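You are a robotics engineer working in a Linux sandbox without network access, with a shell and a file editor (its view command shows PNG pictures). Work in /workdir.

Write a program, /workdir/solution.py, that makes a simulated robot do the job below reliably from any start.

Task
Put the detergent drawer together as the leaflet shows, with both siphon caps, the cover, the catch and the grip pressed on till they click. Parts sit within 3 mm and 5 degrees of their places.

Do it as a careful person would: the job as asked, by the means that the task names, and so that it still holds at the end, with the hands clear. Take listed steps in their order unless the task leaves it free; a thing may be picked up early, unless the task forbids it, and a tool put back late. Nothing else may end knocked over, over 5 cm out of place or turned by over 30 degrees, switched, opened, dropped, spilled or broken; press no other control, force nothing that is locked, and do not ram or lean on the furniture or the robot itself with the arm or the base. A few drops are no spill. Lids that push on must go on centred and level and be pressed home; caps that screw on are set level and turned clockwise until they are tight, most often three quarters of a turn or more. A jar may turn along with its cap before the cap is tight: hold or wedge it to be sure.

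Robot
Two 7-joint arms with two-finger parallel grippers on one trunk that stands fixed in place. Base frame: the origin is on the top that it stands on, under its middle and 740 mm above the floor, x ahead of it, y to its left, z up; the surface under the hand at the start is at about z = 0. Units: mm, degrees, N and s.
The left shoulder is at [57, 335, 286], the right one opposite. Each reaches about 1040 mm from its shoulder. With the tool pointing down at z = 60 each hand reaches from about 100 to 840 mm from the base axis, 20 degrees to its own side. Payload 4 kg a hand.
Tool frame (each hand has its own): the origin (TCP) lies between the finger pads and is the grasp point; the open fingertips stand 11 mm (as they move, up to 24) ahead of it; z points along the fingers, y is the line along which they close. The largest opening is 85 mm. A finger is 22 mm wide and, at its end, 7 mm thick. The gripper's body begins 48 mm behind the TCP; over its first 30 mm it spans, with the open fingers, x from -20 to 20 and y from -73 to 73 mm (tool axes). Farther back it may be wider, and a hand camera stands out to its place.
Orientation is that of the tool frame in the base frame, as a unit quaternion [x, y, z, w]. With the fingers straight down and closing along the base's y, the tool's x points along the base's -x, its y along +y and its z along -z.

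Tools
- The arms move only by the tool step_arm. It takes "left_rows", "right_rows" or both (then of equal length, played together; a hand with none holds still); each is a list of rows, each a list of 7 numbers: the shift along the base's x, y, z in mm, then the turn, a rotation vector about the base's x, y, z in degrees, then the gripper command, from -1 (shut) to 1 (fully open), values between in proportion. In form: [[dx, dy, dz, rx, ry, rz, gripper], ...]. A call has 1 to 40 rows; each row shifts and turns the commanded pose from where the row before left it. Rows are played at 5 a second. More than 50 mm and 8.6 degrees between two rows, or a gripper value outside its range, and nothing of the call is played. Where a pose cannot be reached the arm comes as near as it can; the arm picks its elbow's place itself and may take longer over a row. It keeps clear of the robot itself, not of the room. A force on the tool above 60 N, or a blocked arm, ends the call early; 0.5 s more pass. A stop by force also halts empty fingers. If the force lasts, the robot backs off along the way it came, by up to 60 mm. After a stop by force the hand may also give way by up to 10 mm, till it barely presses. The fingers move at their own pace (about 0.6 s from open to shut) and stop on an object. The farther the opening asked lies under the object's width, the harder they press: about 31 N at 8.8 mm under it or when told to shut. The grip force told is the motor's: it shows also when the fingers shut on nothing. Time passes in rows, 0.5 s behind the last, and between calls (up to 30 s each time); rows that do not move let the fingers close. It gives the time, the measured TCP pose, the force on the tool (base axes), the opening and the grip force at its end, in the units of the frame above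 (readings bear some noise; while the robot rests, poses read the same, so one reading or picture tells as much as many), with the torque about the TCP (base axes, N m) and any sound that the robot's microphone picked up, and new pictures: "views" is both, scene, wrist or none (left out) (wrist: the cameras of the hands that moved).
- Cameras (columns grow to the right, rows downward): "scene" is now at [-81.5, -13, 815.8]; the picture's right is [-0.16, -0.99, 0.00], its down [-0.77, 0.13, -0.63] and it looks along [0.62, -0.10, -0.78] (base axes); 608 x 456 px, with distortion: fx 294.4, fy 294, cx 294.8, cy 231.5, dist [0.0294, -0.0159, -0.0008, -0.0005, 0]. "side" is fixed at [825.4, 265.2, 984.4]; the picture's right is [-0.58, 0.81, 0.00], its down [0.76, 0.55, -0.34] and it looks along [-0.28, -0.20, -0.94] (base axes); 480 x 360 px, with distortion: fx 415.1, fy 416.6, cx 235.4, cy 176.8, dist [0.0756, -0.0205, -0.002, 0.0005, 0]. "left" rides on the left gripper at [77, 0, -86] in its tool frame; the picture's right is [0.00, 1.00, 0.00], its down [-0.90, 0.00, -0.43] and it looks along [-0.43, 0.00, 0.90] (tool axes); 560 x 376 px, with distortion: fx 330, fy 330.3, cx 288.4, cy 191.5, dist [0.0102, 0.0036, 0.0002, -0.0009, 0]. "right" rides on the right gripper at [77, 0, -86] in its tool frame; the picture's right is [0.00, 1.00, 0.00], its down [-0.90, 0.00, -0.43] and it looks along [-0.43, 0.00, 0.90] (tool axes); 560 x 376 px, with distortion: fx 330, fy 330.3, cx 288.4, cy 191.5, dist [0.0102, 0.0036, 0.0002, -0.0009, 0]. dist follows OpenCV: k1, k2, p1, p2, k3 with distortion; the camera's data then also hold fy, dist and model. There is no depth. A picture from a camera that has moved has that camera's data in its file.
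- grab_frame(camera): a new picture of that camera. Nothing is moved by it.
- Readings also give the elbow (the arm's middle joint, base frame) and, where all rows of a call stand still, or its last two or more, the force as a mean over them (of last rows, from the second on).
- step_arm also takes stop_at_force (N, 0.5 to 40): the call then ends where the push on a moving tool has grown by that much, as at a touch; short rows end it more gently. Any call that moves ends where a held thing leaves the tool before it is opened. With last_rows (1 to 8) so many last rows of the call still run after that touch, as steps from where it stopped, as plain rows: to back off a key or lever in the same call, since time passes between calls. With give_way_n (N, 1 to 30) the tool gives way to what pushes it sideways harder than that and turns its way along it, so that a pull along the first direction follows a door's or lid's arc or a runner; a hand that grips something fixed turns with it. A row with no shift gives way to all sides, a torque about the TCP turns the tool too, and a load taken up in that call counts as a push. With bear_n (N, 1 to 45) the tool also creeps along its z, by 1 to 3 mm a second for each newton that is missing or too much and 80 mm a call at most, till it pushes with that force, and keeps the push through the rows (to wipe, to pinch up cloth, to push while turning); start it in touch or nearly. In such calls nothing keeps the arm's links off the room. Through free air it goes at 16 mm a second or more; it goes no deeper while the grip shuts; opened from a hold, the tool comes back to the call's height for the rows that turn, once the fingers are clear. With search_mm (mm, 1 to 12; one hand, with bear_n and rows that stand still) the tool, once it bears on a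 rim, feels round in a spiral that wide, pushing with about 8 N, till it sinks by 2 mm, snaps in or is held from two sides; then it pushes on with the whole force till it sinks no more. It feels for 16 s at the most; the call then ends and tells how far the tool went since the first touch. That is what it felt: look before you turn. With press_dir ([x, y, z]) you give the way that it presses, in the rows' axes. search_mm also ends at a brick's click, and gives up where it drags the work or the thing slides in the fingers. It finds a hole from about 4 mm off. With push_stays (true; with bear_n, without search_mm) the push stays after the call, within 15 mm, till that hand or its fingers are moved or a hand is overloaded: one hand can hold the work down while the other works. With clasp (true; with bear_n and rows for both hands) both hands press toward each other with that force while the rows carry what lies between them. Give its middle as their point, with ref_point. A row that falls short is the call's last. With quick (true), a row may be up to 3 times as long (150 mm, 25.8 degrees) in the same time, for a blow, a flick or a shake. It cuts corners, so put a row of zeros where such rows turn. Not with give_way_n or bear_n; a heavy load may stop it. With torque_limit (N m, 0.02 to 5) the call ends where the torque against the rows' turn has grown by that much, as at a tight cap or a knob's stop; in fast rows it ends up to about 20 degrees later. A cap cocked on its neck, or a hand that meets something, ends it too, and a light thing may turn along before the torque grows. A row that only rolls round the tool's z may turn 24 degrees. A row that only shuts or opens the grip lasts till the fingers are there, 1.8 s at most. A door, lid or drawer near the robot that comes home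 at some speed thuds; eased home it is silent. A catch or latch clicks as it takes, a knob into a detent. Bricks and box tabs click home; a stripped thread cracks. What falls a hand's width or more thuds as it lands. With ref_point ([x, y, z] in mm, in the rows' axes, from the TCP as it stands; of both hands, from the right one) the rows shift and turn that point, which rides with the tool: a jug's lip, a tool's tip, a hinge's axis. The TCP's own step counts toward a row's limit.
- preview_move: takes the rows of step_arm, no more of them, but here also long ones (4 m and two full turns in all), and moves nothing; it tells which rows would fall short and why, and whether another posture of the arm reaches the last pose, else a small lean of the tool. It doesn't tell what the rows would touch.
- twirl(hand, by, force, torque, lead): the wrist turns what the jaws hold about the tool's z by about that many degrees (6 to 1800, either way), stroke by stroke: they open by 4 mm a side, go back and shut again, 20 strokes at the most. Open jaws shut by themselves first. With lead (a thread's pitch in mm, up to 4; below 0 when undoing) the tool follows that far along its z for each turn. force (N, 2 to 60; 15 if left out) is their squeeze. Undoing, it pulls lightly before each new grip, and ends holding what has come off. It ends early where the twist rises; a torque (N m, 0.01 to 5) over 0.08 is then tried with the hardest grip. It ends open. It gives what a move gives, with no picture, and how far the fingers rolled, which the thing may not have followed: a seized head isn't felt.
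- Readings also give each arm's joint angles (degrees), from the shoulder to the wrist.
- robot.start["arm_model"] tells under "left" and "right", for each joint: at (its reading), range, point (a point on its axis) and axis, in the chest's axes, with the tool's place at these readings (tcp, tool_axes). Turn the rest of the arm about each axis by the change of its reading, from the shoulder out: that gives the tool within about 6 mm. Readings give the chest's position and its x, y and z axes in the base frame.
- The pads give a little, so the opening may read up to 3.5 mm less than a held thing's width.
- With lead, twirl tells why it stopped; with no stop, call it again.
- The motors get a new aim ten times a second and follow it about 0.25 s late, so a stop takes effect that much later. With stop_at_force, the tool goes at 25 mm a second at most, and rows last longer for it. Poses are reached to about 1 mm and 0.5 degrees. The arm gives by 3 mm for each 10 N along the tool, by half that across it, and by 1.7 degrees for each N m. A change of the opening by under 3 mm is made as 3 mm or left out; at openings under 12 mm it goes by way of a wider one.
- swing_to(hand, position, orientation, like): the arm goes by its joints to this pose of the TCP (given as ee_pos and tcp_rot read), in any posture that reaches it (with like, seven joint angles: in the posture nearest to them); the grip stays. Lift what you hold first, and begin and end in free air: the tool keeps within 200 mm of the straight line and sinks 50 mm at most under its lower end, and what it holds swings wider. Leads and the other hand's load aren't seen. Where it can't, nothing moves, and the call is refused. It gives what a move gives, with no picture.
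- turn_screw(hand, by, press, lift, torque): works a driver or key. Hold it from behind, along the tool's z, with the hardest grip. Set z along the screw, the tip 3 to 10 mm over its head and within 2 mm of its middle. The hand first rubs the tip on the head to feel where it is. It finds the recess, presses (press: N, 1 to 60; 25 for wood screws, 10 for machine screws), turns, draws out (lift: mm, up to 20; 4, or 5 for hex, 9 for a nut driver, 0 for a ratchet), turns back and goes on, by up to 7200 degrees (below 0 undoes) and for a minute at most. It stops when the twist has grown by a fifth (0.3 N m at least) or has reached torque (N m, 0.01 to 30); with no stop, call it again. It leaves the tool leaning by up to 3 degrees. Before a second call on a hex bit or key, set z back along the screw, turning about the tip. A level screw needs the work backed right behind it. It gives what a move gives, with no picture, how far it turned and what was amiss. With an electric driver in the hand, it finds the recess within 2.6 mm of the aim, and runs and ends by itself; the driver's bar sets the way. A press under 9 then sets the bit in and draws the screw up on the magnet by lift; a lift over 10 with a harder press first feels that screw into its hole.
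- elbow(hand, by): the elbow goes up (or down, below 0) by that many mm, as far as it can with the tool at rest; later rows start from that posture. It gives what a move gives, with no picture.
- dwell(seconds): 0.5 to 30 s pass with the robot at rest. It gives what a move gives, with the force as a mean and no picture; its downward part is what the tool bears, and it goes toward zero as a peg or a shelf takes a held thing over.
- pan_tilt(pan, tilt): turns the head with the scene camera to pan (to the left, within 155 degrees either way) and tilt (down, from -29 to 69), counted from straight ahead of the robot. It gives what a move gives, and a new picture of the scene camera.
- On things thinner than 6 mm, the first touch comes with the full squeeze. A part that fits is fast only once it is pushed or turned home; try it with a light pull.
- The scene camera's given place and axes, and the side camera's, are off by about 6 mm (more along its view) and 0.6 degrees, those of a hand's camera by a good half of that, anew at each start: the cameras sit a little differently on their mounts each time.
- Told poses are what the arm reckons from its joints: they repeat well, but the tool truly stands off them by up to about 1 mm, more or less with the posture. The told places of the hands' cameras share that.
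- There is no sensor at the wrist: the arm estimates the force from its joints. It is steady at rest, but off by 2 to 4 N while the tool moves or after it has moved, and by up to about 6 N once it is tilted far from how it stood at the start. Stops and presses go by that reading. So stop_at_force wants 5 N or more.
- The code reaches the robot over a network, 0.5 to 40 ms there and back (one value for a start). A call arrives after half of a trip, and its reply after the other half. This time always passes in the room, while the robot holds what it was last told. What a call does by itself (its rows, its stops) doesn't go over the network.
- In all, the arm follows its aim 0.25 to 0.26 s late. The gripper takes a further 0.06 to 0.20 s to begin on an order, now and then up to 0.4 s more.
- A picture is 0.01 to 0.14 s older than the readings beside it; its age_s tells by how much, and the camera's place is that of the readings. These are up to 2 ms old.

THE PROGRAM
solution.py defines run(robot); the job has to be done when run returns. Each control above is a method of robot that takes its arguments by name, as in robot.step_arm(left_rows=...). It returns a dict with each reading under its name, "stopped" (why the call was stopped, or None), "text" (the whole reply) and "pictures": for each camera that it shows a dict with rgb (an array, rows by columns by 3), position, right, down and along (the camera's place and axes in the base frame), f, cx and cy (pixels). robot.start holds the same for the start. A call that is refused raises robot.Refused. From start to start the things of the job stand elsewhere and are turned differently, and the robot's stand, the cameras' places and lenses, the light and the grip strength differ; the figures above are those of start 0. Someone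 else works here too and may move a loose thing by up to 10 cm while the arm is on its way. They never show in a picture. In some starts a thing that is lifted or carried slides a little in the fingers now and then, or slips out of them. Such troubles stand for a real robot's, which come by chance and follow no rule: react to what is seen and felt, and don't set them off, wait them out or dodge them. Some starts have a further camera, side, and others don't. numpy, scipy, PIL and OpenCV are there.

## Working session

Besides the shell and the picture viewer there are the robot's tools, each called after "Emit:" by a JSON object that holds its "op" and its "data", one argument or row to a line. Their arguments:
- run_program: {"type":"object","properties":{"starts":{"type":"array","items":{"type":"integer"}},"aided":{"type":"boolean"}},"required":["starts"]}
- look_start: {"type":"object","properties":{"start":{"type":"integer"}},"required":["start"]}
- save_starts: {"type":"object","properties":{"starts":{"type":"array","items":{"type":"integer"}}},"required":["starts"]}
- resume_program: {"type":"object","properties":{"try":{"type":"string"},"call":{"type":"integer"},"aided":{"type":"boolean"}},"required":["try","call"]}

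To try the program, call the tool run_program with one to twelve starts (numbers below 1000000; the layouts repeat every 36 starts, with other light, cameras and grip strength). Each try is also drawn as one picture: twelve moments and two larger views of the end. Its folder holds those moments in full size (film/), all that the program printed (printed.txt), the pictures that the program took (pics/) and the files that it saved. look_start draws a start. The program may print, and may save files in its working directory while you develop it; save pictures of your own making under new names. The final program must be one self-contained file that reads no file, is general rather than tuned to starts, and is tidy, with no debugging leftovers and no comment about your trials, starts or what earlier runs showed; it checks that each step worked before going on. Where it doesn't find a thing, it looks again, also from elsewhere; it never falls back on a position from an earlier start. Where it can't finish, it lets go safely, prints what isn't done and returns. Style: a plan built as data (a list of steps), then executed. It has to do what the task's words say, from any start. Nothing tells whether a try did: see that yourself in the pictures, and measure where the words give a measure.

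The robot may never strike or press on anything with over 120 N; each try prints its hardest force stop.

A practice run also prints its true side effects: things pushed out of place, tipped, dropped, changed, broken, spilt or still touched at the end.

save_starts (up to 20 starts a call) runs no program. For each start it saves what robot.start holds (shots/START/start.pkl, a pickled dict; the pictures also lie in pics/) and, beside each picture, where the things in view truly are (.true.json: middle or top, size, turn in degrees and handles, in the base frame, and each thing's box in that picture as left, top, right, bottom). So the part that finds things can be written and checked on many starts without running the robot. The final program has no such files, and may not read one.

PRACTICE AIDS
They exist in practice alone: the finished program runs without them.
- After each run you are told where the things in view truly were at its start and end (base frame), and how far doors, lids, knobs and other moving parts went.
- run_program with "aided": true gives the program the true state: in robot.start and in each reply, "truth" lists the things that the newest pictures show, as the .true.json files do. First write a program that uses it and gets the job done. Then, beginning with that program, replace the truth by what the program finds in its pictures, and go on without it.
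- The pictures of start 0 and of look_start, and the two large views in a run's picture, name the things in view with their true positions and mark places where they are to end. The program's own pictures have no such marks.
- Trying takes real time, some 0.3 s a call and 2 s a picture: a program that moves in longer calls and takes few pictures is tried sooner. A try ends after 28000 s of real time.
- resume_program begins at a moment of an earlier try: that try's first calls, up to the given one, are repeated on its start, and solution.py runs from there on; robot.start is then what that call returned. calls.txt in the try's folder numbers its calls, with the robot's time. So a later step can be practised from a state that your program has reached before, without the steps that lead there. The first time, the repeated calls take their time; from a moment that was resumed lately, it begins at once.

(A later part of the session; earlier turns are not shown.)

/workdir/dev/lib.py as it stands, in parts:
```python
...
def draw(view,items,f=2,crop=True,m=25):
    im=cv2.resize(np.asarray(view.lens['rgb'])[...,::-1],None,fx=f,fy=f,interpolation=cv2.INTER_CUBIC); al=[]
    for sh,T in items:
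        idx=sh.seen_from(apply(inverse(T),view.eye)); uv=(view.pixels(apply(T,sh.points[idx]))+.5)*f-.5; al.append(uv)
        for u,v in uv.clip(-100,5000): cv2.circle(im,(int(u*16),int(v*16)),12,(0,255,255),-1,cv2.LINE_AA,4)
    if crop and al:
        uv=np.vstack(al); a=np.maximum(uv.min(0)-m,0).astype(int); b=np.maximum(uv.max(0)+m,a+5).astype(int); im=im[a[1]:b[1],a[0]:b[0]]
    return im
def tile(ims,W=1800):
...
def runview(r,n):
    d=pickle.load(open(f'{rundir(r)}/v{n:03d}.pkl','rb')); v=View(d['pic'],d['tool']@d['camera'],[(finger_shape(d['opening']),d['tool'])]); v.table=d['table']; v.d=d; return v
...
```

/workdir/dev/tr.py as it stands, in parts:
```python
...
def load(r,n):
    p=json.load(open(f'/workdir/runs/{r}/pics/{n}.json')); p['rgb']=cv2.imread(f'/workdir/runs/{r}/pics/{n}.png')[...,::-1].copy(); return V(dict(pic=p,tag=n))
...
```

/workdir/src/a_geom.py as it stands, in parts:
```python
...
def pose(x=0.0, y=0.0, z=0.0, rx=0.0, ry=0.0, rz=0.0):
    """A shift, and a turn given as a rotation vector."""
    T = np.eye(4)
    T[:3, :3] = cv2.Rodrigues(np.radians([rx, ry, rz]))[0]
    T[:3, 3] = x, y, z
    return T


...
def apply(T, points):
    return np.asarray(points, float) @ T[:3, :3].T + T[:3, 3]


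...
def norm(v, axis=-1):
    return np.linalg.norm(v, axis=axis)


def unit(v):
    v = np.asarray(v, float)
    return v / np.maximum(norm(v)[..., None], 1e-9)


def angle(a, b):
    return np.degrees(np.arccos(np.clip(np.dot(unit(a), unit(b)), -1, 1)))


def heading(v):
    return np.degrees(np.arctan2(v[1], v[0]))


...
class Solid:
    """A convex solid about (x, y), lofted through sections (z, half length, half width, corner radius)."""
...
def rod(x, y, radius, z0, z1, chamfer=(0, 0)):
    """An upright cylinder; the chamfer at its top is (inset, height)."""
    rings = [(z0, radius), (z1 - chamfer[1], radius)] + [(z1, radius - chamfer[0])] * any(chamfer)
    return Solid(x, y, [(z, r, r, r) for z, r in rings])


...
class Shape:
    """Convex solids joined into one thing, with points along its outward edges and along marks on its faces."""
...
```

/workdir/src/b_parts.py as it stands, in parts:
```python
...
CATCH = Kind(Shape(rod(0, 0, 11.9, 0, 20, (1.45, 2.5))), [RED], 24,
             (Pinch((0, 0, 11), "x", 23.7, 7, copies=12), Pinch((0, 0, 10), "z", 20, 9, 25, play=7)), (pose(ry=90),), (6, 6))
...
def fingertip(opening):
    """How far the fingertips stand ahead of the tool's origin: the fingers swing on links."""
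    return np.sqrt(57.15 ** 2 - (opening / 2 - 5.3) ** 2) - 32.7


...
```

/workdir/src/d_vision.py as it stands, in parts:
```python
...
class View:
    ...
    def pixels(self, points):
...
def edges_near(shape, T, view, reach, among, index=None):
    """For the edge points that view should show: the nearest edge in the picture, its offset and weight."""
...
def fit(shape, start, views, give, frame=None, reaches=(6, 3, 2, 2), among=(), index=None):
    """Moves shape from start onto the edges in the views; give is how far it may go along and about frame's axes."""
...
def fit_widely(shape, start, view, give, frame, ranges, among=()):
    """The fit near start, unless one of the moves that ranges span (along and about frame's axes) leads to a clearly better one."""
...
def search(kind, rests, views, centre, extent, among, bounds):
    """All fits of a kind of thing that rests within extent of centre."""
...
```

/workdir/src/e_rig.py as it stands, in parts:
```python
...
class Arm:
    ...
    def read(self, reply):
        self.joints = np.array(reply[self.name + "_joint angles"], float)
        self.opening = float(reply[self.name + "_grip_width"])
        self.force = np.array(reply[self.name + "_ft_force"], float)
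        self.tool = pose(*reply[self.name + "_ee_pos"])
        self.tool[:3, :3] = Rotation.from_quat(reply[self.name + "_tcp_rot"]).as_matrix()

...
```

View /workdir/pics/a.png

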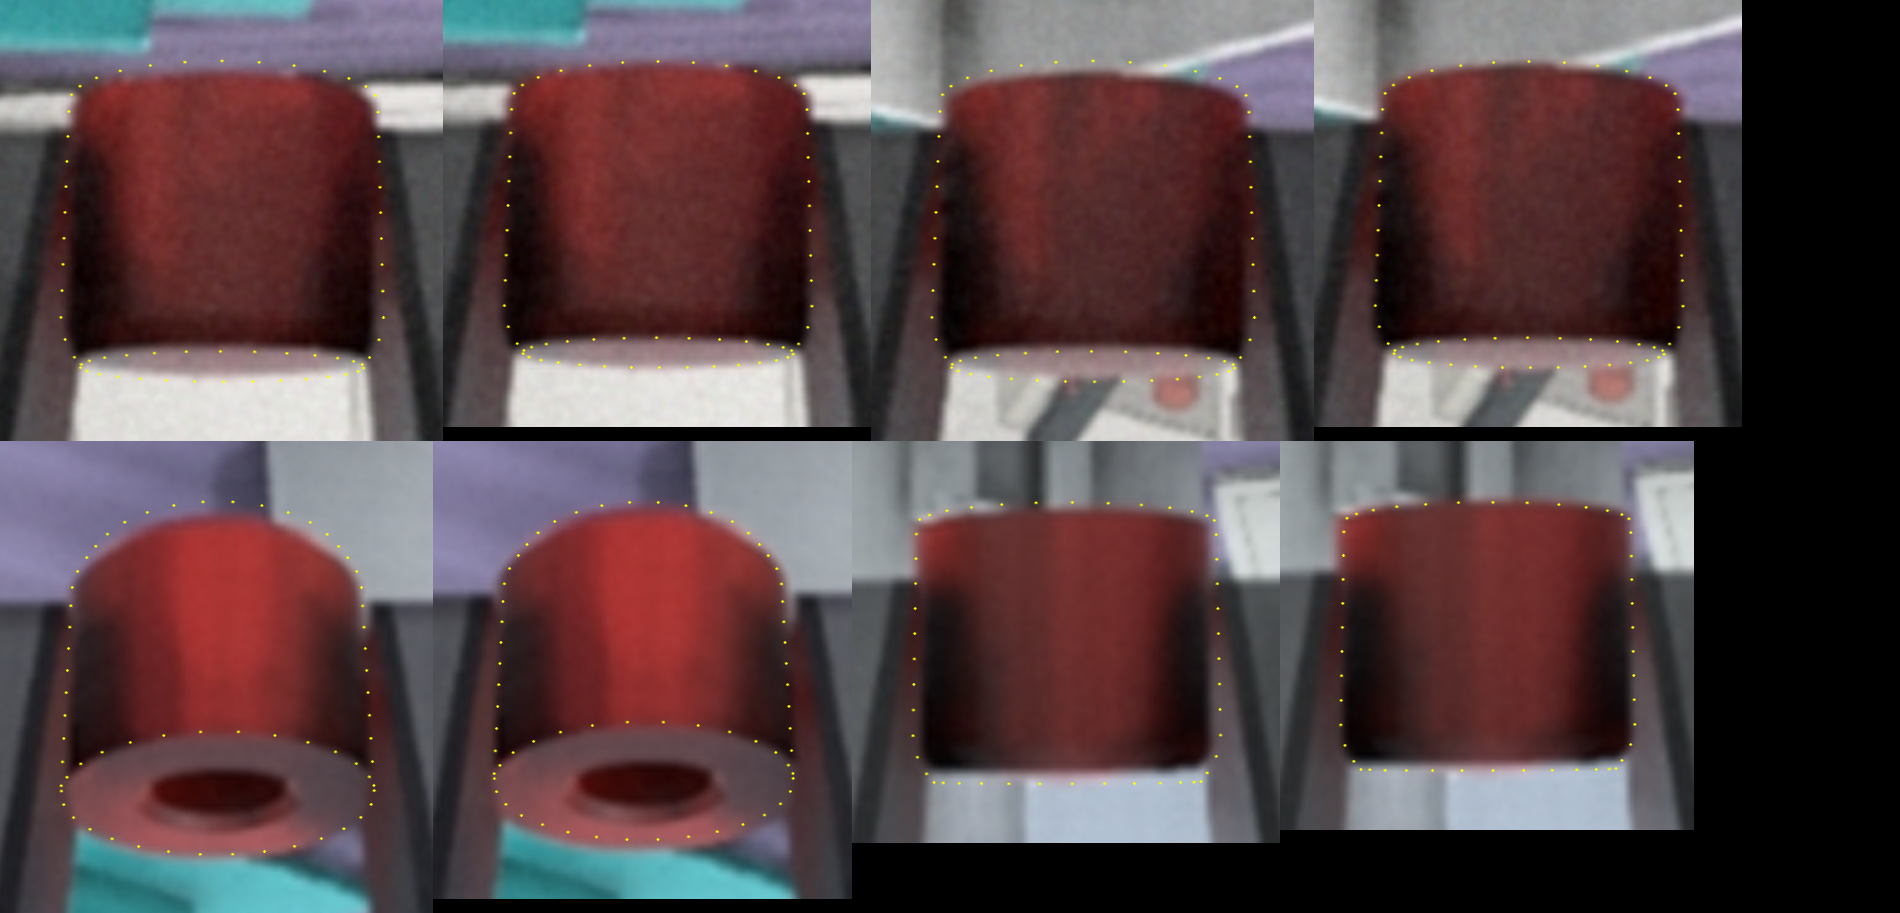

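```bash
cd /workdir && python - <<'E'
import json,glob
s=set()
for f in glob.glob('shots/*/pics/*.true.json'):
    for t in json.load(open(f))['things']:
        if 'catch' in t['name'] or 'siphon' in t['name'] or 'grip' in t['name']: s.add((t['name'],tuple(t['size'])))
print(s)
E
for d in runs/028_start* runs/027_start*; do echo -n "$d: "; awk '/MOVE release catch/{f=1} /MOVE front/{f=0} f&&/in hand/{printf "%s | ", $0}' $d/log.txt | sed 's/\[[0-9]* [0-9]*s\] in hand//g' | cut -c1-150; echo; done | grep -v '^$'
```

```text
{('drawer grip', (20.0, 80.0, 16.0)), ('release catch', (24.0, 24.0, 20.0)), ('siphon cap', (18.0, 18.0, 39.0))}
runs/028_start43:  0.97 247 23.6 [-1.17  0.01  1.9 ] [ 0.05 -1.5  -0.01] |  0.99 247 23.6 [-1.14 -0.01  1.82] [ 0.03 -1.56 -0.  ] | 
runs/028_start53:  0.73 187 23.2 [0.26 0.   0.43] [-0.    0.11  0.  ] |  0.7 187 23.2 [ 0.22 -0.    0.45] [-0.01  0.09  0.  ] | 
runs/028_start54:  0.96 282 23.9 [-1.18 -0.03  1.58] [ 0.06 -1.46  0.  ] |  0.9 274 23.9 [-1.17 -0.    1.64] [ 0.03 -0.28 -0.  ] | 
runs/028_start56:  0.53 245 23.1 [-0.06  0.02  0.11] [ 0.01 -0.03 -0.  ] |  0.87 255 23.1 [ 0.14  0.04 13.06] [-0.03 -1.52 -0.  ] | 
runs/028_start57:  0.96 281 23.6 [-0.46  0.03  0.27] [-0.02 -0.35 -0.  ] |  0.94 275 23.6 [-0.57  0.02  0.14] [ 0.   -0.23  0.  ] | 
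runs/028_start58:  0.88 274 23.7 [-1.15 -0.01  1.99] [-0.01 -1.58  0.  ] |  0.89 274 23.7 [-1.25  0.01  1.93] [-0.02 -1.43  0.  ] | 
runs/028_start59:  0.95 255 23.2 [-0.4   0.05  1.21] [-0.03 -0.26 -0.  ] |  0.93 253 23.2 [-1.02  0.04  1.94] [-0.04 -1.24 -0.  ] | 
runs/028_start61:  0.91 307 23.9 [-1.21 -0.02  0.57] [-0.   -1.52 -0.  ] |  0.91 307 23.9 [-1.24 -0.03  0.62] [ 0.01 -1.37  0.  ] | 
runs/028_start63:  0.85 268 23.8 [-0.26 -0.    0.52] [ 0.   -0.45  0.  ] |  0.92 268 23.8 [-0.25 -0.01  0.47] [-0.01 -0.48  0.  ] | 
runs/028_start64:  0.85 278 23.5 [-0.33 -0.04  0.91] [-0.01 -0.34 -0.  ] |  0.86 277 23.5 [-0.92 -0.02  1.66] [-0.01 -1.42  0.  ] | 
runs/028_start65:  0.69 216 23.6 [ 0.15  0.05 -1.54] [ 0.   -6.09 -0.  ] |  0.78 204 23.6 [-1.63  0.04  0.64] [-0.01 -3.11  0.  ] |  0.71 207 23.6 [-0.04 -0.   -1.05] [
runs/028_start66:  0.94 269 23.6 [ 0.08 -0.01  1.64] [ 0.02 -0.42  0.  ] |  0.93 269 23.6 [ 0.06 -0.01  1.65] [ 0.02 -0.38  0.  ] | 
runs/027_start41:  0.97 249 24.0 [-0.22 -0.    0.88] [ 0.   -0.38  0.  ] |  0.95 249 24.0 [-0.25  0.01  1.  ] [-0.   -0.33 -0.  ] | 
runs/027_start42:  0.91 236 23.6 [-1.17  0.    1.98] [ 0.02 -1.43 -0.  ] |  0.93 236 23.6 [-1.12  0.02  1.96] [ 0.   -1.48 -0.  ] | 
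runs/027_start43: 
runs/027_start44:  0.92 273 24.0 [-0.13 -0.05  0.6 ] [-0.02 -0.44  0.  ] |  0.91 271 24.0 [-0.02 -0.03  0.49] [ 0.   -0.47 -0.  ] | 
runs/027_start45:  0.72 223 23.7 [-0.08  0.01  0.68] [ 0.02 -0.03 -0.  ] |  0.72 225 23.7 [-0.31  0.05  0.7 ] [ 0.   -1.25 -0.  ] | 
runs/027_start46:  0.92 255 23.9 [-1.17  0.01  1.95] [-0.02 -1.62 -0.  ] |  0.96 255 23.9 [-1.15  0.04  1.89] [-0.04 -1.56 -0.  ] | 
runs/027_start47:  0.87 272 24.1 [-1.25 -0.03  1.79] [ 0.01 -1.48  0.  ] |  0.9 272 24.1 [-1.27 -0.01  1.78] [-0.02 -1.36 -0.  ] | 
runs/027_start48:  0.9 247 23.9 [-1.08 -0.03  1.76] [-0.01 -0.44  0.  ] |  0.9 247 23.9 [-1.05 -0.07  1.73] [-0.01 -0.42  0.  ] | 
runs/027_start49:  0.97 247 23.1 [-1.12 -0.01  2.07] [-0.01 -1.29  0.  ] |  0.97 247 23.1 [-1.13 -0.01  2.08] [-0.01 -1.3   0.  ] | 
runs/027_start50:  0.87 250 23.1 [-0.99  0.01  1.9 ] [ 0.   -1.32 -0.  ] |  0.87 250 23.1 [-1.   -0.02  1.89] [-0.01 -1.3   0.  ] | 
runs/027_start51:  0.95 265 23.5 [-0.94 -0.03  1.71] [-0.01 -1.44  0.  ] |  0.98 266 23.5 [-0.87 -0.03  1.59] [-0.01 -1.48  0.  ] | 
runs/027_start52:  0.67 219 23.7 [ 0.09 -0.    0.59] [ 0.   -0.02  0.  ] |  0.66 219 23.7 [ 0.1  -0.01  0.58] [ 0.   -0.05  0.  ] | 
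```

```bash
cd /workdir && sed -n 60,184p src/a_geom.py
```

```text
def norm(v, axis=-1):
    return np.linalg.norm(v, axis=axis)


def unit(v):
    v = np.asarray(v, float)
    return v / np.maximum(norm(v)[..., None], 1e-9)


def angle(a, b):
    return np.degrees(np.arccos(np.clip(np.dot(unit(a), unit(b)), -1, 1)))


def heading(v):
    return np.degrees(np.arctan2(v[1], v[0]))


def wrap(degrees):
    return (np.asarray(degrees) + 180) % 360 - 180


class Solid:
    """A convex solid about (x, y), lofted through sections (z, half length, half width, corner radius)."""

    def __init__(self, x, y, sections, frame=None):
        smooth = 7 if sections[0][3] > 3 else 3 if sections[0][3] else 1
        rings = []
        for z, hx, hy, r in sections:
            ring = []
            for k, (sx, sy) in enumerate(((1, 1), (-1, 1), (-1, -1), (1, -1))):
                for a in np.radians(90 * k + 90 * (np.arange(smooth) + 0.5) / smooth):
                    ring.append((x + sx * (hx - r) + 1.003 * r * np.cos(a), y + sy * (hy - r) + 1.003 * r * np.sin(a), z))
            rings.append(ring)
        rings = apply(np.eye(4) if frame is None else frame, rings)
        up = np.array([0, 0, 1.0]) if frame is None else frame[:3, 2]
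        following = np.roll(rings, -1, 1)
        sides = unit(np.cross(following[:-1] - rings[:-1], rings[1:] - rings[:-1]))
        caps = np.broadcast_to(up, sides[:1].shape)
        bands = np.concatenate([-caps, sides, caps])
        self.corners = rings.reshape(-1, 3)
        self.normals = np.vstack([sides.reshape(-1, 3), -up, up])
        self.offsets = np.r_[(sides * rings[:-1]).sum(-1).ravel(), -up @ rings[0, 0], up @ rings[-1, 0]]
        self.edges = np.vstack([np.stack([rings, following, bands[:-1], bands[1:]], 2).reshape(-1, 4, 3),
                                np.stack([rings[:-1], rings[1:], np.roll(sides, 1, 1), sides], 2).reshape(-1, 4, 3)])

    def moved(self, T):
        other = copy.copy(self)
        other.corners, other.normals = apply(T, self.corners), self.normals @ T[:3, :3].T
        other.offsets = self.offsets + other.normals @ T[:3, 3]
        other.edges = np.hstack([apply(T, self.edges[:, :2]), self.edges[:, 2:] @ T[:3, :3].T])
        return other

    def distance(self, points):
        """A lower bound of the distance to the solid, below zero inside."""
        return (points @ self.normals.T - self.offsets).max(-1)

    def hides(self, eye, points, margin=0.0):
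        start = self.normals @ eye - self.offsets - margin
        slope = (points - eye) @ self.normals.T
        slope[np.abs(slope) < 1e-9] = 1e-9
        t = -start / slope
        enter = np.where(slope < 0, t, 0).max(1)
        leave = np.where(slope > 0, t, 1).min(1)
        return np.maximum(enter, 0) < np.minimum(leave, 1)


def block(x0, x1, y0, y1, z0, z1, radius=0.0, top=(0, 0), bottom=(0, 0), frame=None):
    """A box with rounded upright edges; top and bottom are chamfers: (inset along x, inset along y)."""
    hx, hy = abs(x1 - x0) / 2, abs(y1 - y0) / 2

    def end(z, chamfer, inward):
        sections = [(z, hx - chamfer[0], hy - chamfer[1], max(radius - max(chamfer), min(radius, 0.3)))]
        return sections + [(z + inward * max(chamfer), hx, hy, radius)] * bool(max(chamfer))
    return Solid((x0 + x1) / 2, (y0 + y1) / 2, end(z0, bottom, 1) + end(z1, top, -1)[::-1], frame)


def rod(x, y, radius, z0, z1, chamfer=(0, 0)):
    """An upright cylinder; the chamfer at its top is (inset, height)."""
    rings = [(z0, radius), (z1 - chamfer[1], radius)] + [(z1, radius - chamfer[0])] * any(chamfer)
    return Solid(x, y, [(z, r, r, r) for z, r in rings])


def edge_points(edges, spacing):
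    """Points along edges (start, end, normals of the two faces), with their directions and those normals."""
    counts = np.ceil(norm(edges[:, 1] - edges[:, 0]) / spacing - 0.37).clip(1).astype(int)
    share = np.concatenate([(np.arange(n) + 0.5) / n for n in counts])[:, None]
    edges = np.repeat(edges, counts, 0)
    steps = (edges[:, 1] - edges[:, 0]) / np.repeat(counts, counts)[:, None]
    return edges[:, 0] + share * (edges[:, 1] - edges[:, 0]), steps, edges[:, 2:]


class Shape:
    """Convex solids joined into one thing, with points along its outward edges and along marks on its faces."""

    def __init__(self, *solids, spacing=2.0, marks=None):
        self.solids = solids
        self.corners = np.vstack([s.corners for s in solids])
        self.low, self.high = self.corners.min(0), self.corners.max(0)
        self.middle = (self.low + self.high) / 2
        self.radius = norm(self.corners - self.middle).max()
        points, steps, faces = edge_points(np.vstack([s.edges for s in solids]), spacing)
        bare = np.min([self.distance(points + 0.2 * faces[:, k] - 0.06 * faces[:, 1 - k]) for k in (0, 1)], 0) > 0
        outline = [(points[bare], steps[bare], faces[bare])] + ([] if marks is None else [edge_points(marks, spacing / 2)])
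        self.points, self.steps, self.faces = (np.concatenate(a) for a in zip(*outline))
        self.marked = np.arange(len(self.points)) >= bare.sum()
        self.sharp = (self.faces[:, 0] * self.faces[:, 1]).sum(1) < 0.6

    def distance(self, points):
        return np.min([s.distance(points) for s in self.solids], 0)

    def filling(self):
        """Points spread evenly through the thing, and the volume that each stands for."""
        points = np.random.default_rng(0).uniform(self.low, self.high, (3000, 3))
        return points[self.distance(points) < 0], np.prod(self.high - self.low) / len(points)

    def hides(self, eye, points, margin=0.0):
        return np.any([s.hides(eye, points, margin) for s in self.solids], 0)

    def seen_from(self, eye):
        """Which edge points show from eye."""
        facing = np.einsum("nkj,nj->nk", self.faces, unit(eye - self.points))
        shown = (facing > 0).sum(1)
        index = np.flatnonzero(np.where(self.marked, facing[:, 0] > 0.25, (shown == 1) | (shown == 2) & self.sharp))
        return index[~self.hides(eye, self.points[index] + 0.15 * unit(self.faces[index].sum(1)))]
```

```bash
cd /workdir && cat > dev/t42.py <<'E'
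exec(open('/workdir/dev/lib.py').read())
import re
rows=[]
for d in sorted(glob.glob('/workdir/runs/02[3-9]_start*')):
    r=f"{int(d.split('/')[-1][:3])}.{d.split('start')[1]}"
    if not glob.glob(d+'/log.txt'): continue
    for l in open(d+'/log.txt'):
        m=re.search(r'TRUE (\d+) (release catch|siphon cap) tool \[(.*?)\].*tilt (\d+) (\d+) down \[(.*?)\]',l)
        if m:
            off=np.array(m[3].split(),float); dn=np.array(m[6].split(),float)
            if norm(off)<2.2 and abs(int(m[4])-int(m[5]))<4: rows.append((r,int(m[1]),m[2],off,int(m[4]),dn))
pickle.dump(rows,open('/workdir/dev/inhand.pkl','wb'))
for nm in('release catch','siphon cap'):
    a=np.array([x[3] for x in rows if x[2]==nm]); print(nm,len(a),a.mean(0),a.std(0))
ims=[]
for r,n,nm,off,t,dn in rows:
    if nm!='release catch': continue
    v=runview(r,n); T=v.d['tool']@v.d['taken']
    a=angle(T[:3,2],v.eye-apply(T,CATCH.shape.middle))
    if a>55:
        print(r,n,round(a),off)
        if len(ims)<16 and (not ims or last!=r): ims.append(draw(v,[(CATCH.shape,T)],5,m=40)); last=r
cv2.imwrite('/workdir/pics/a.png',tile(ims,1900))
E
python dev/t42.py | head -50
```

```text
release catch 184 [-0.43  0.    0.05] [0.71 0.43 0.54]
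siphon cap 385 [-0.12  0.02  0.  ] [0.6  0.49 0.47]
24.10 51 143 [ 0.02 -0.5   0.34]
24.10 52 143 [ 0.53 -0.59  0.34]
24.10 53 143 [-0.01  0.31  0.54]
24.10 56 143 [-1.82 -0.16  0.54]
24.10 57 143 [-1.57  0.19  0.52]
24.10 58 143 [-1.54 -0.07  0.22]
24.10 61 143 [-0.33  0.25  1.19]
24.10 62 143 [0.03 0.43 0.48]
24.10 63 143 [-0.09  0.12  0.09]
24.10 66 143 [ 1.56 -0.34  0.1 ]
24.10 67 143 [ 1.01  0.02 -0.09]
24.10 68 143 [1.18 0.13 0.71]
24.10 71 143 [ 0.11  0.22 -0.38]
24.10 72 143 [-0.07  0.01  0.13]
24.10 73 143 [-0.6   0.65  0.23]
24.10 76 143 [0.18 0.04 0.86]
24.10 77 143 [ 0.31 -0.36  0.86]
24.10 78 143 [ 0.68 -0.45  1.05]
24.10 81 143 [-0.03 -0.18  0.83]
24.10 82 143 [0.13 0.34 0.42]
24.10 83 143 [-0.15  0.17  0.43]
24.6 75 79 [-0.46  0.   -1.65]
24.6 76 79 [-0.15  0.4  -1.99]
24.6 77 79 [-0.21 -0.36 -1.34]
28.53 43 65 [-1.27  0.24  0.47]
28.53 44 65 [-1.21  0.09  0.14]
28.53 45 65 [-2.    0.44  0.71]
28.65 41 61 [-1.66  0.48  0.97]
28.65 43 61 [-1.02 -0.25 -1.23]
29.10 44 107 [-1.03 -0.61  1.31]
29.10 54 66 [-0.94 -0.1  -0.41]
29.10 55 66 [-0.15  0.76 -0.  ]
29.10 56 66 [-0.2   0.47 -0.63]
29.67 73 148 [-0.64  0.25 -0.15]
29.67 74 148 [-0.29 -0.2   0.06]
29.67 75 148 [-0.5   0.18 -0.15]
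29.67 82 116 [-0.18  0.19 -1.14]
29.67 83 116 [ 0.    0.   -0.67]
29.67 84 116 [-0.14  0.47 -0.34]
29.67 88 87 [-0.38 -0.24 -0.47]
29.67 89 87 [-0.35  0.4   1.15]
29.67 90 87 [-0.69  0.16  1.04]
29.68 59 114 [-0.99 -0.68  0.94]
29.68 64 114 [-0.92  0.01  1.4 ]
29.69 71 79 [1.02 0.01 0.22]
29.69 72 79 [0.46 0.82 0.04]
29.69 73 79 [ 0.87  0.52 -0.22]
29.69 74 79 [ 1.64  0.47 -0.15]
```

```bash
cd /workdir && cat > dev/t43.py <<'E'
exec(open('/workdir/dev/lib.py').read())
from scipy.optimize import least_squares
rows=pickle.load(open('/workdir/dev/inhand.pkl','rb'))
which=sys.argv[1]
V=[];seen={}
for r,n,nm,off,t,dn in rows:
    if nm!=which or norm(off)>1.6: continue
    v=runview(r,n); T=v.d['tool']@v.d['taken']; a=round(angle(T[:3,2],v.eye-apply(T,(0,0,10))))
    if (r,a//8) in seen: continue
    seen[r,a//8]=1; V.append((r,n,a,v,T))
V=V[-60:]
print(len(V),sorted(x[2] for x in V))
def make(p):
    r,z0,z1,tr,tz,br,bz=p
    return Shape(Solid(0,0,[(z,q,q,q) for z,q in ((z0,r-br),(z0+bz,r),(z1-tz,r),(z1,r-tr))]))
p=np.array([11.9,0,20,1.45,2.5,0.5,0.6]) if 'catch' in which else np.array([9,0,39,1.2,2,0.3,0.4])
def value(p):
    sh=make(p); s=[]
    for r,n,a,v,T in V:
        ray=unit(apply(T,sh.middle)-v.eye); F=pose(*apply(T,sh.middle),*Rotation.align_vectors([ray],[(0,0,1)])[0].as_rotvec(degrees=True))
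        f=fit(sh,T,[v],(1,1,0.01,0.5,0.5,0.5),F,(3,2,2)); e=edges_near(sh,f.pose,v,2,[])
        err=((v.pixels(apply(f.pose,e['points']))-e['found'])*e['across']).sum(1)
        s.append((e['clear']*np.exp(-(err/0.6)**2))@e['length']/e['length'].sum())
    return np.mean(s)
best=value(p); print(p,best)
for st in (0.3,0.3,0.15,0.15):
    for k in range(7):
        for sg in (-1,1):
            while True:
                q=p.copy(); q[k]+=sg*st
                if min(q[3:])<0.05: break
                x=value(q)
                if x<=best: break
                p,best=q,x
    print(p,best,flush=True)
E
(timeout 550 python dev/t43.py 'release catch' > /tmp/c1.txt 2>&1 &  timeout 550 python dev/t43.py 'siphon cap' > /tmp/c2.txt 2>&1; wait); cat /tmp/c1.txt /tmp/c2.txt; nproc
```

```text
59 [10, 24, 24, 25, 28, 28, 29, 30, 35, 35, 35, 35, 36, 36, 36, 36, 36, 36, 36, 36, 36, 36, 37, 37, 37, 37, 37, 37, 37, 37, 37, 37, 37, 37, 38, 38, 39, 43, 45, 45, 47, 51, 52, 53, 53, 54, 60, 64, 65, 66, 79, 79, 80, 87, 91, 114, 116, 143, 148]
[11.9   0.   20.    1.45  2.5   0.5   0.6 ] 0.6050899596876421
[11.9   0.9  20.    1.45  1.9   0.5   0.9 ] 0.8196112050957273
[11.9   0.9  20.    1.45  1.9   0.5   0.9 ] 0.8196112050957273
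[11.9   0.9  20.    1.45  1.9   0.35  1.2 ] 0.8340671729839877
[11.9   0.9  20.    1.45  1.9   0.35  1.2 ] 0.8340671729839877
60 [20, 21, 21, 23, 23, 25, 26, 31, 32, 32, 32, 33, 34, 34, 35, 47, 48, 48, 48, 48, 48, 49, 49, 49, 49, 54, 55, 56, 56, 59, 64, 65, 65, 65, 65, 66, 66, 66, 66, 66, 66, 66, 67, 69, 72, 73, 74, 79, 79, 79, 80, 81, 81, 81, 81, 82, 83, 84, 139, 145]
[ 9.   0.  39.   1.2  2.   0.3  0.4] 0.6978933915737661
[ 9.   0.  39.   0.9  1.1  0.9  0.4] 0.7642803504005438
[ 9.   0.  39.   0.9  1.1  0.9  0.4] 0.7642803504005438
[ 8.85 -0.15 39.    0.9   0.95  1.05  0.4 ] 0.7991529869001052
[ 8.85 -0.15 39.    0.9   0.95  1.05  0.4 ] 0.7991529869001052
2
```

```bash
cd /workdir && cat > dev/t44.py <<'E'
exec(open('/workdir/dev/lib.py').read())
def make(p):
    r,z0,z1,tr,tz,br,bz=p
    return Shape(Solid(0,0,[(z,q,q,q) for z,q in ((z0,r-br),(z0+bz,r),(z1-tz,r),(z1,r-tr))]))
sh=make([11.9,0.9,20,1.45,1.9,0.35,1.2]); ims=[]
for r,n in (('29.70',77),('29.67',83),('29.67',89),('29.69',72),('24.6',76),('29.10',55),('29.68',59),('24.10',52)):
    v=runview(r,n); T=v.d['tool']@v.d['taken']
    ray=unit(apply(T,sh.middle)-v.eye); F=pose(*apply(T,sh.middle),*Rotation.align_vectors([ray],[(0,0,1)])[0].as_rotvec(degrees=True))
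    f=fit(sh,T,[v],(1,1,0.01,0.5,0.5,0.5),F,(3,2,2)); print(r,n,round(f.support,2))
    ims.append(draw(v,[(sh,f.pose)],6,m=30))
cv2.imwrite('/workdir/pics/a.png',tile(ims,1900))
E
python dev/t44.py
```

```text
29.70 77 0.77
29.67 83 0.85
29.67 89 0.8
29.69 72 0.45
24.6 76 1.0
29.10 55 0.98
29.68 59 0.72
24.10 52 0.74
```

View /workdir/pics/a.png

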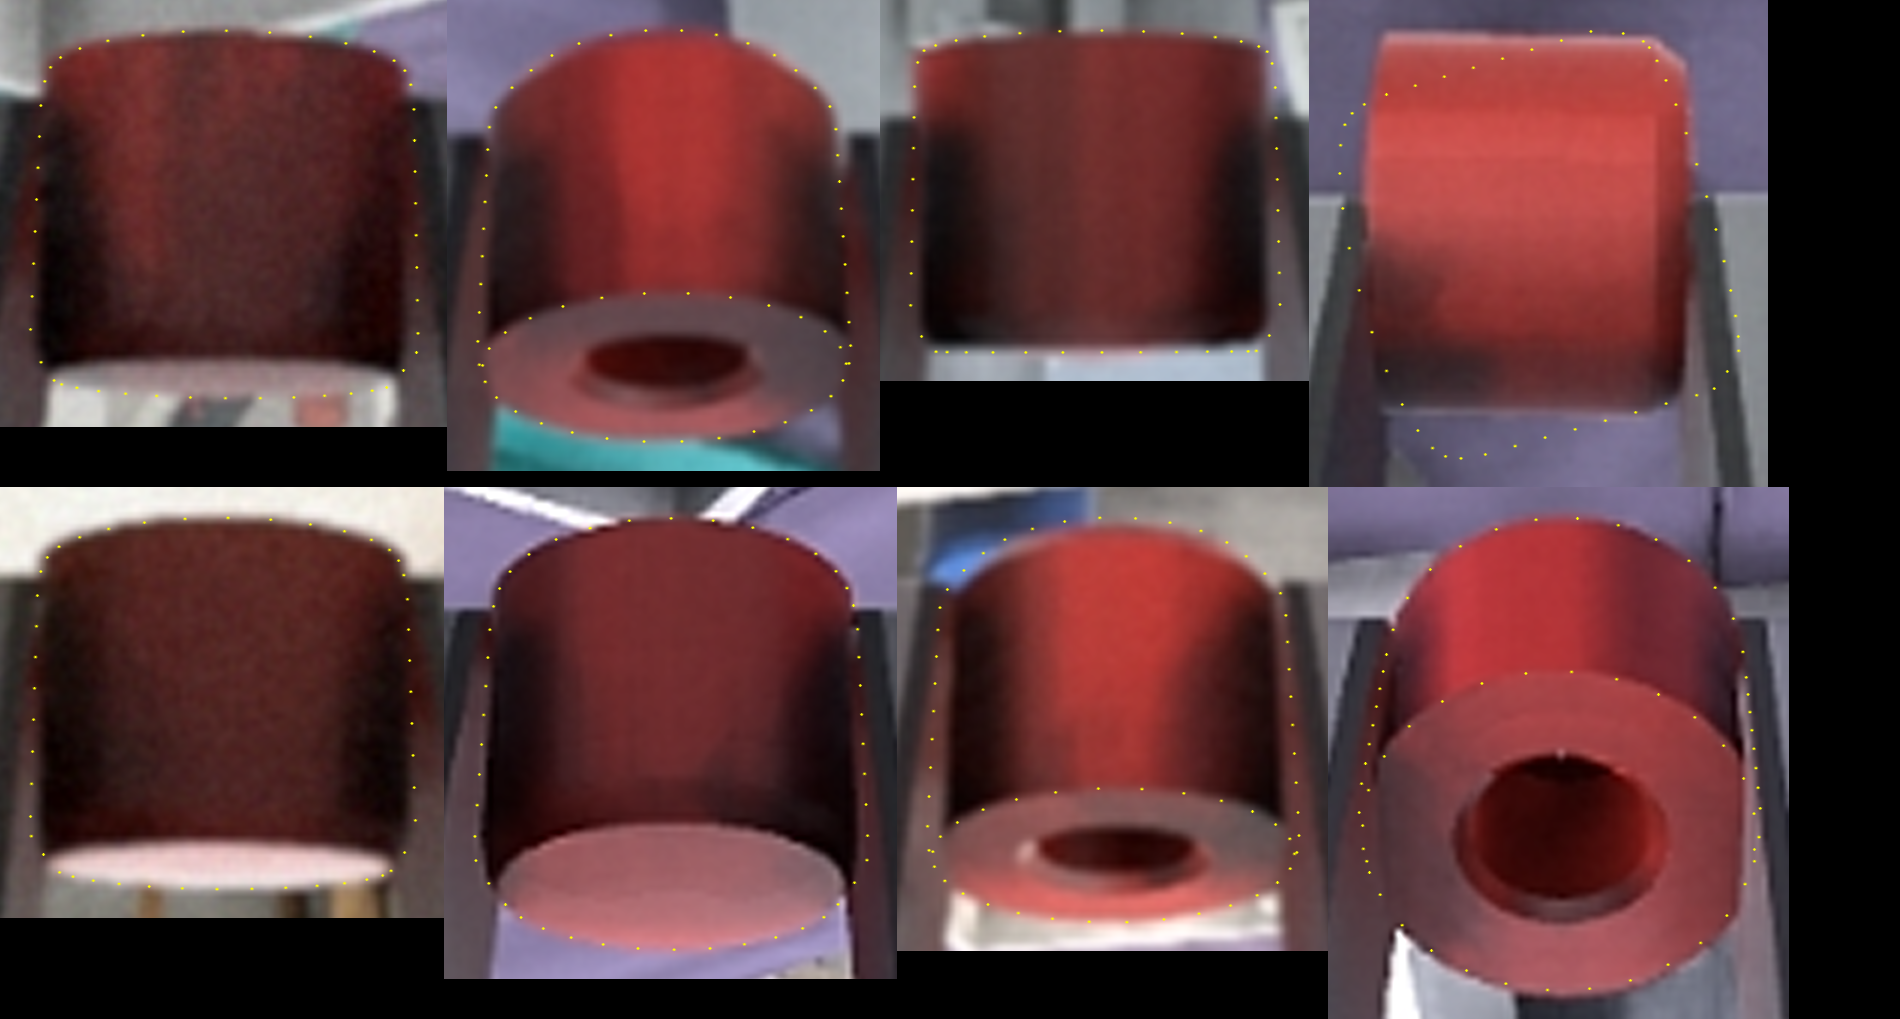

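```bash
cd /workdir && cat > dev/t45.py <<'E'
exec(open('/workdir/dev/lib.py').read())
rows=pickle.load(open('/workdir/dev/inhand.pkl','rb'))
have={(r,n) for r,n,*_ in rows}
V=[];seen={}
for r,n,nm,off,t,dn in rows:
    if nm!='release catch' or norm(off)>1.9 or (r,n-1) not in have: continue
    v=runview(r,n); T=v.d['tool']@v.d['taken']; a=round(angle(T[:3,2],v.eye-apply(T,(0,0,10))))
    if (r,a//8) in seen or r=='29.69': continue
    p=runview(r,n-1)
    if not np.allclose(p.d['taken'],v.d['taken']): continue
    v.earlier=[p.image]; v.down=heading(-p.d['tool'][2,[2,0]])
    seen[r,a//8]=1; V.append((r,n,a,v,T))
V.sort(key=lambda x:x[2])
print([x[2] for x in V])
def run(sh,dz=0):
    out=[]
    for r,n,a,v,T in V:
        d=v.d; pinch=np.array([0,0,fingertip(d['opening'])-8]); downs=(v.down,heading(-d['tool'][2,[2,0]]))
        aside = round(1 + 12 * np.sin(np.radians(np.ptp(downs) / 2)))
        slides = range(-aside, aside + 1), [0], np.arange(-3, 21.1, 1.5), [0], np.arange(-21, 21.1, 1.5), [0]
        f=fit_widely(sh,T,v,(0.25, 0.1, 0.6, 0.15, 0.3, 0.15),d['tool']@pose(*pinch,ry=np.mean(downs)),slides)
        e=apply(f.pose,sh.middle)-apply(T,sh.middle); ray=unit(apply(T,sh.middle)-v.eye)
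        out.append((f.support,e@ray,norm((e@T[:3,:3])[:2])))
    o=np.array(out); print('  support %.2f min %.2f  ray mean %.2f  across rms %.2f max %.1f'%(o[:,0].mean(),o[:,0].min(),o[:,1].mean(),np.sqrt((o[:,2]**2).mean()),o[:,2].max()),' ray:',' '.join('%.0f'%x for x in o[:,1]),flush=True)
for p in eval(sys.argv[1]):
    print(p); run(Shape(rod(0,0,p[0],p[1],p[2],p[3:])))
E
export OMP_NUM_THREADS=1; (python dev/t45.py "[(11.9,0,20,1.45,2.5),(11.8,0,19.2,1.45,2),(11.7,0,19.4,1.4,1.8),(11.7,0.4,19.6,1.4,1.8)]" > /tmp/c1.txt 2>&1 & python dev/t45.py "[(11.8,0.8,20,1.45,2),(11.7,0.8,20,1.3,1.8),(11.6,0.6,20,1.3,1.8),(11.8,1,20,1.4,1.8)]" > /tmp/c2.txt 2>&1; wait); cat /tmp/c1.txt /tmp/c2.txt
```

```text
[24, 25, 28, 28, 29, 30, 35, 35, 35, 35, 36, 36, 36, 36, 36, 36, 37, 37, 37, 37, 37, 37, 37, 37, 37, 38, 38, 39, 43, 45, 45, 47, 51, 53, 53, 54, 60, 65, 66, 79, 80, 87, 91, 116, 143, 148]
(11.9, 0, 20, 1.45, 2.5)
  support 0.89 min 0.60  ray mean 1.71  across rms 1.96 max 7.6  ray: 0 -1 0 1 0 1 1 2 2 1 1 1 2 1 2 1 2 2 2 2 2 2 1 1 2 2 2 2 2 2 2 1 1 3 0 1 2 0 4 0 6 8 6 1 1 0
(11.8, 0, 19.2, 1.45, 2)
  support 0.95 min 0.87  ray mean 0.03  across rms 0.68 max 3.4  ray: -0 -3 -1 0 -1 -0 -0 0 0 -1 -0 -0 -0 -1 0 0 0 -0 0 -0 0 -0 -1 -0 -0 0 -0 0 0 -0 0 0 0 0 0 -0 -1 1 0 0 0 3 1 1 -0 -0
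(11.7, 0, 19.4, 1.4, 1.8)
  support 0.98 min 0.87  ray mean 0.25  across rms 0.76 max 3.9  ray: -0 -2 -0 0 -1 0 0 1 0 -0 0 -0 -0 -0 0 0 0 -0 1 0 1 0 -1 -0 -0 0 0 0 0 0 0 1 0 0 1 0 -0 1 0 -0 1 4 2 1 -1 -1
(11.7, 0.4, 19.6, 1.4, 1.8)
  support 0.99 min 0.94  ray mean 0.12  across rms 0.52 max 1.9  ray: -0 -2 -0 0 -1 0 0 1 0 0 -0 -0 -0 -0 0 0 0 -0 0 -0 1 -0 -1 -0 -0 0 -0 0 0 -0 0 1 0 -0 0 -0 -0 1 -0 1 1 2 1 1 -0 -1
[24, 25, 28, 28, 29, 30, 35, 35, 35, 35, 36, 36, 36, 36, 36, 36, 37, 37, 37, 37, 37, 37, 37, 37, 37, 38, 38, 39, 43, 45, 45, 47, 51, 53, 53, 54, 60, 65, 66, 79, 80, 87, 91, 116, 143, 148]
(11.8, 0.8, 20, 1.45, 2)
  support 0.95 min 0.85  ray mean 0.36  across rms 0.61 max 3.1  ray: -0 -2 -0 0 -0 0 0 1 1 1 0 -0 0 -0 1 1 1 0 1 0 1 0 -0 0 0 1 -0 1 1 0 1 0 1 0 1 0 -0 1 1 0 1 3 1 -0 -1 -1
(11.7, 0.8, 20, 1.3, 1.8)
  support 0.95 min 0.86  ray mean 0.30  across rms 0.61 max 3.1  ray: -0 -2 -0 0 -0 0 0 1 1 1 0 0 0 -0 1 1 1 0 1 0 1 -0 -0 0 0 -0 -0 1 1 0 0 0 1 0 1 0 -0 1 0 0 1 3 1 -0 -1 -1
(11.6, 0.6, 20, 1.3, 1.8)
  support 0.94 min 0.81  ray mean 0.12  across rms 0.80 max 3.5  ray: -1 -2 -0 -0 -1 0 0 1 0 0 0 -0 -0 -0 -0 0 0 -1 1 0 0 -1 -1 -0 -0 -1 0 0 1 0 1 1 1 0 1 0 -0 0 1 1 1 4 2 1 -1 -3
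(11.8, 1, 20, 1.4, 1.8)
  support 0.98 min 0.91  ray mean 0.42  across rms 0.33 max 0.9  ray: 0 -1 0 1 0 1 1 1 1 1 0 0 0 0 1 1 1 0 1 1 1 1 -0 0 0 1 1 1 1 0 1 1 1 -0 1 0 -0 1 -0 -0 1 1 -0 -0 -1 -1
```

```bash
cd /workdir && sed -e "s/nm!='release catch'/nm!='siphon cap'/; s/ or r=='29.69'//" dev/t45.py | sed "s/^V.sort/V=V[-50:]; V.sort/" > dev/t46.py
export OMP_NUM_THREADS=1; (python dev/t46.py "[(9,0,39,1.2,2),(8.8,0,39,1,1.4),(8.8,0.3,38.7,1,1.4),(8.9,0.3,38.7,1.2,1.6)]" > /tmp/c1.txt 2>&1 & python dev/t46.py "[(8.7,0.4,38.6,1,1.4),(8.8,0.4,39,1,1.2),(8.8,0.4,38.6,1.4,1.8),(8.85,0,38.8,1,1.2)]" > /tmp/c2.txt 2>&1; wait); cat /tmp/c1.txt /tmp/c2.txt
```

```text
[20, 21, 21, 23, 25, 26, 31, 32, 32, 32, 33, 34, 35, 48, 48, 48, 48, 49, 49, 49, 49, 54, 55, 55, 56, 58, 59, 64, 65, 65, 65, 65, 66, 66, 66, 66, 66, 67, 69, 73, 74, 79, 79, 79, 80, 81, 83, 84, 139, 145]
(9, 0, 39, 1.2, 2)
  support 0.89 min 0.74  ray mean 0.17  across rms 0.70 max 1.7  ray: -2 -3 -2 -1 -0 -1 -0 -0 -1 0 -0 -2 0 1 0 0 0 0 0 0 -0 -0 -0 1 1 -0 1 0 0 2 1 0 -0 0 0 0 2 1 1 1 -0 1 2 1 0 1 2 1 -0 -0
(8.8, 0, 39, 1, 1.4)
  support 0.91 min 0.73  ray mean -0.14  across rms 0.53 max 1.2  ray: -2 -2 -2 -1 -0 -3 -1 -0 -1 -0 -1 -2 0 0 0 -0 0 -0 0 0 -0 -0 -0 0 0 -0 0 -0 0 0 0 0 -0 -0 0 0 1 1 1 1 -0 1 1 0 0 0 1 1 -0 -1
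(8.8, 0.3, 38.7, 1, 1.4)
  support 0.89 min 0.60  ray mean -0.83  across rms 0.79 max 2.2  ray: -3 -3 -1 -1 -1 -1 -1 -1 -1 -0 -1 -2 -0 -0 -0 -1 -0 -1 -0 -1 -0 -1 -1 -1 -1 -0 -1 -1 -1 -1 -1 -2 -2 -1 -1 -0 0 -0 -0 -0 -2 -0 0 -1 -1 -1 -1 -1 -1 -1
(8.9, 0.3, 38.7, 1.2, 1.6)
  support 0.85 min 0.55  ray mean -0.91  across rms 0.77 max 2.0  ray: -3 -4 -0 -1 -2 -1 -2 -2 -2 -2 -2 -2 -0 -1 -0 -1 -0 -1 -0 -1 -0 -1 -1 -1 -1 -0 -0 -1 -1 -1 -1 -1 -2 -1 -1 -0 -0 -0 -0 -0 -1 -0 -0 -1 -1 -1 -1 -1 -0 -0
[20, 21, 21, 23, 25, 26, 31, 32, 32, 32, 33, 34, 35, 48, 48, 48, 48, 49, 49, 49, 49, 54, 55, 55, 56, 58, 59, 64, 65, 65, 65, 65, 66, 66, 66, 66, 66, 67, 69, 73, 74, 79, 79, 79, 80, 81, 83, 84, 139, 145]
(8.7, 0.4, 38.6, 1, 1.4)
  support 0.86 min 0.56  ray mean -1.44  across rms 1.42 max 3.5  ray: -3 -4 -2 -1 -2 0 -2 -2 -2 -1 -1 -2 -1 -2 -0 -2 -1 -1 -1 -1 -0 -3 -2 -1 -1 -0 -1 -2 -2 -1 -1 -2 -4 -3 -2 -1 -2 -0 -2 1 -2 -1 -0 -1 -1 -2 -1 -1 -1 -1
(8.8, 0.4, 39, 1, 1.2)
  support 0.95 min 0.73  ray mean -0.28  across rms 0.54 max 1.2  ray: -0 -0 -0 -0 -0 -1 -0 -0 0 2 0 -1 0 0 -0 0 -0 -1 -0 -0 -1 -1 -1 -0 -0 -1 -0 -1 -0 -0 -0 -1 -1 -1 -1 -0 0 0 -0 -0 1 -0 1 -0 -0 -0 -0 -0 -0 -1
(8.8, 0.4, 38.6, 1.4, 1.8)
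  support 0.91 min 0.73  ray mean -1.17  across rms 1.40 max 3.2  ray: -2 -1 -0 -1 -1 0 0 -1 -2 -2 0 0 -1 -1 0 -1 -1 -1 -1 -1 -0 -3 -2 -2 -2 -2 -1 -3 -2 -1 -1 -2 -3 -3 -2 -1 -0 -2 -2 3 0 -1 -0 -1 -2 -2 -1 -1 -1 -1
(8.85, 0, 38.8, 1, 1.2)
  support 0.95 min 0.77  ray mean -0.10  across rms 0.46 max 1.3  ray: -0 -0 -0 0 0 -1 -0 -0 0 -0 -0 -1 0 1 -0 -2 0 -0 0 0 -0 -1 -1 0 0 -1 0 -1 -0 0 0 -0 -1 -1 -0 0 1 0 0 -0 1 0 1 0 -0 0 0 0 -0 -0
```

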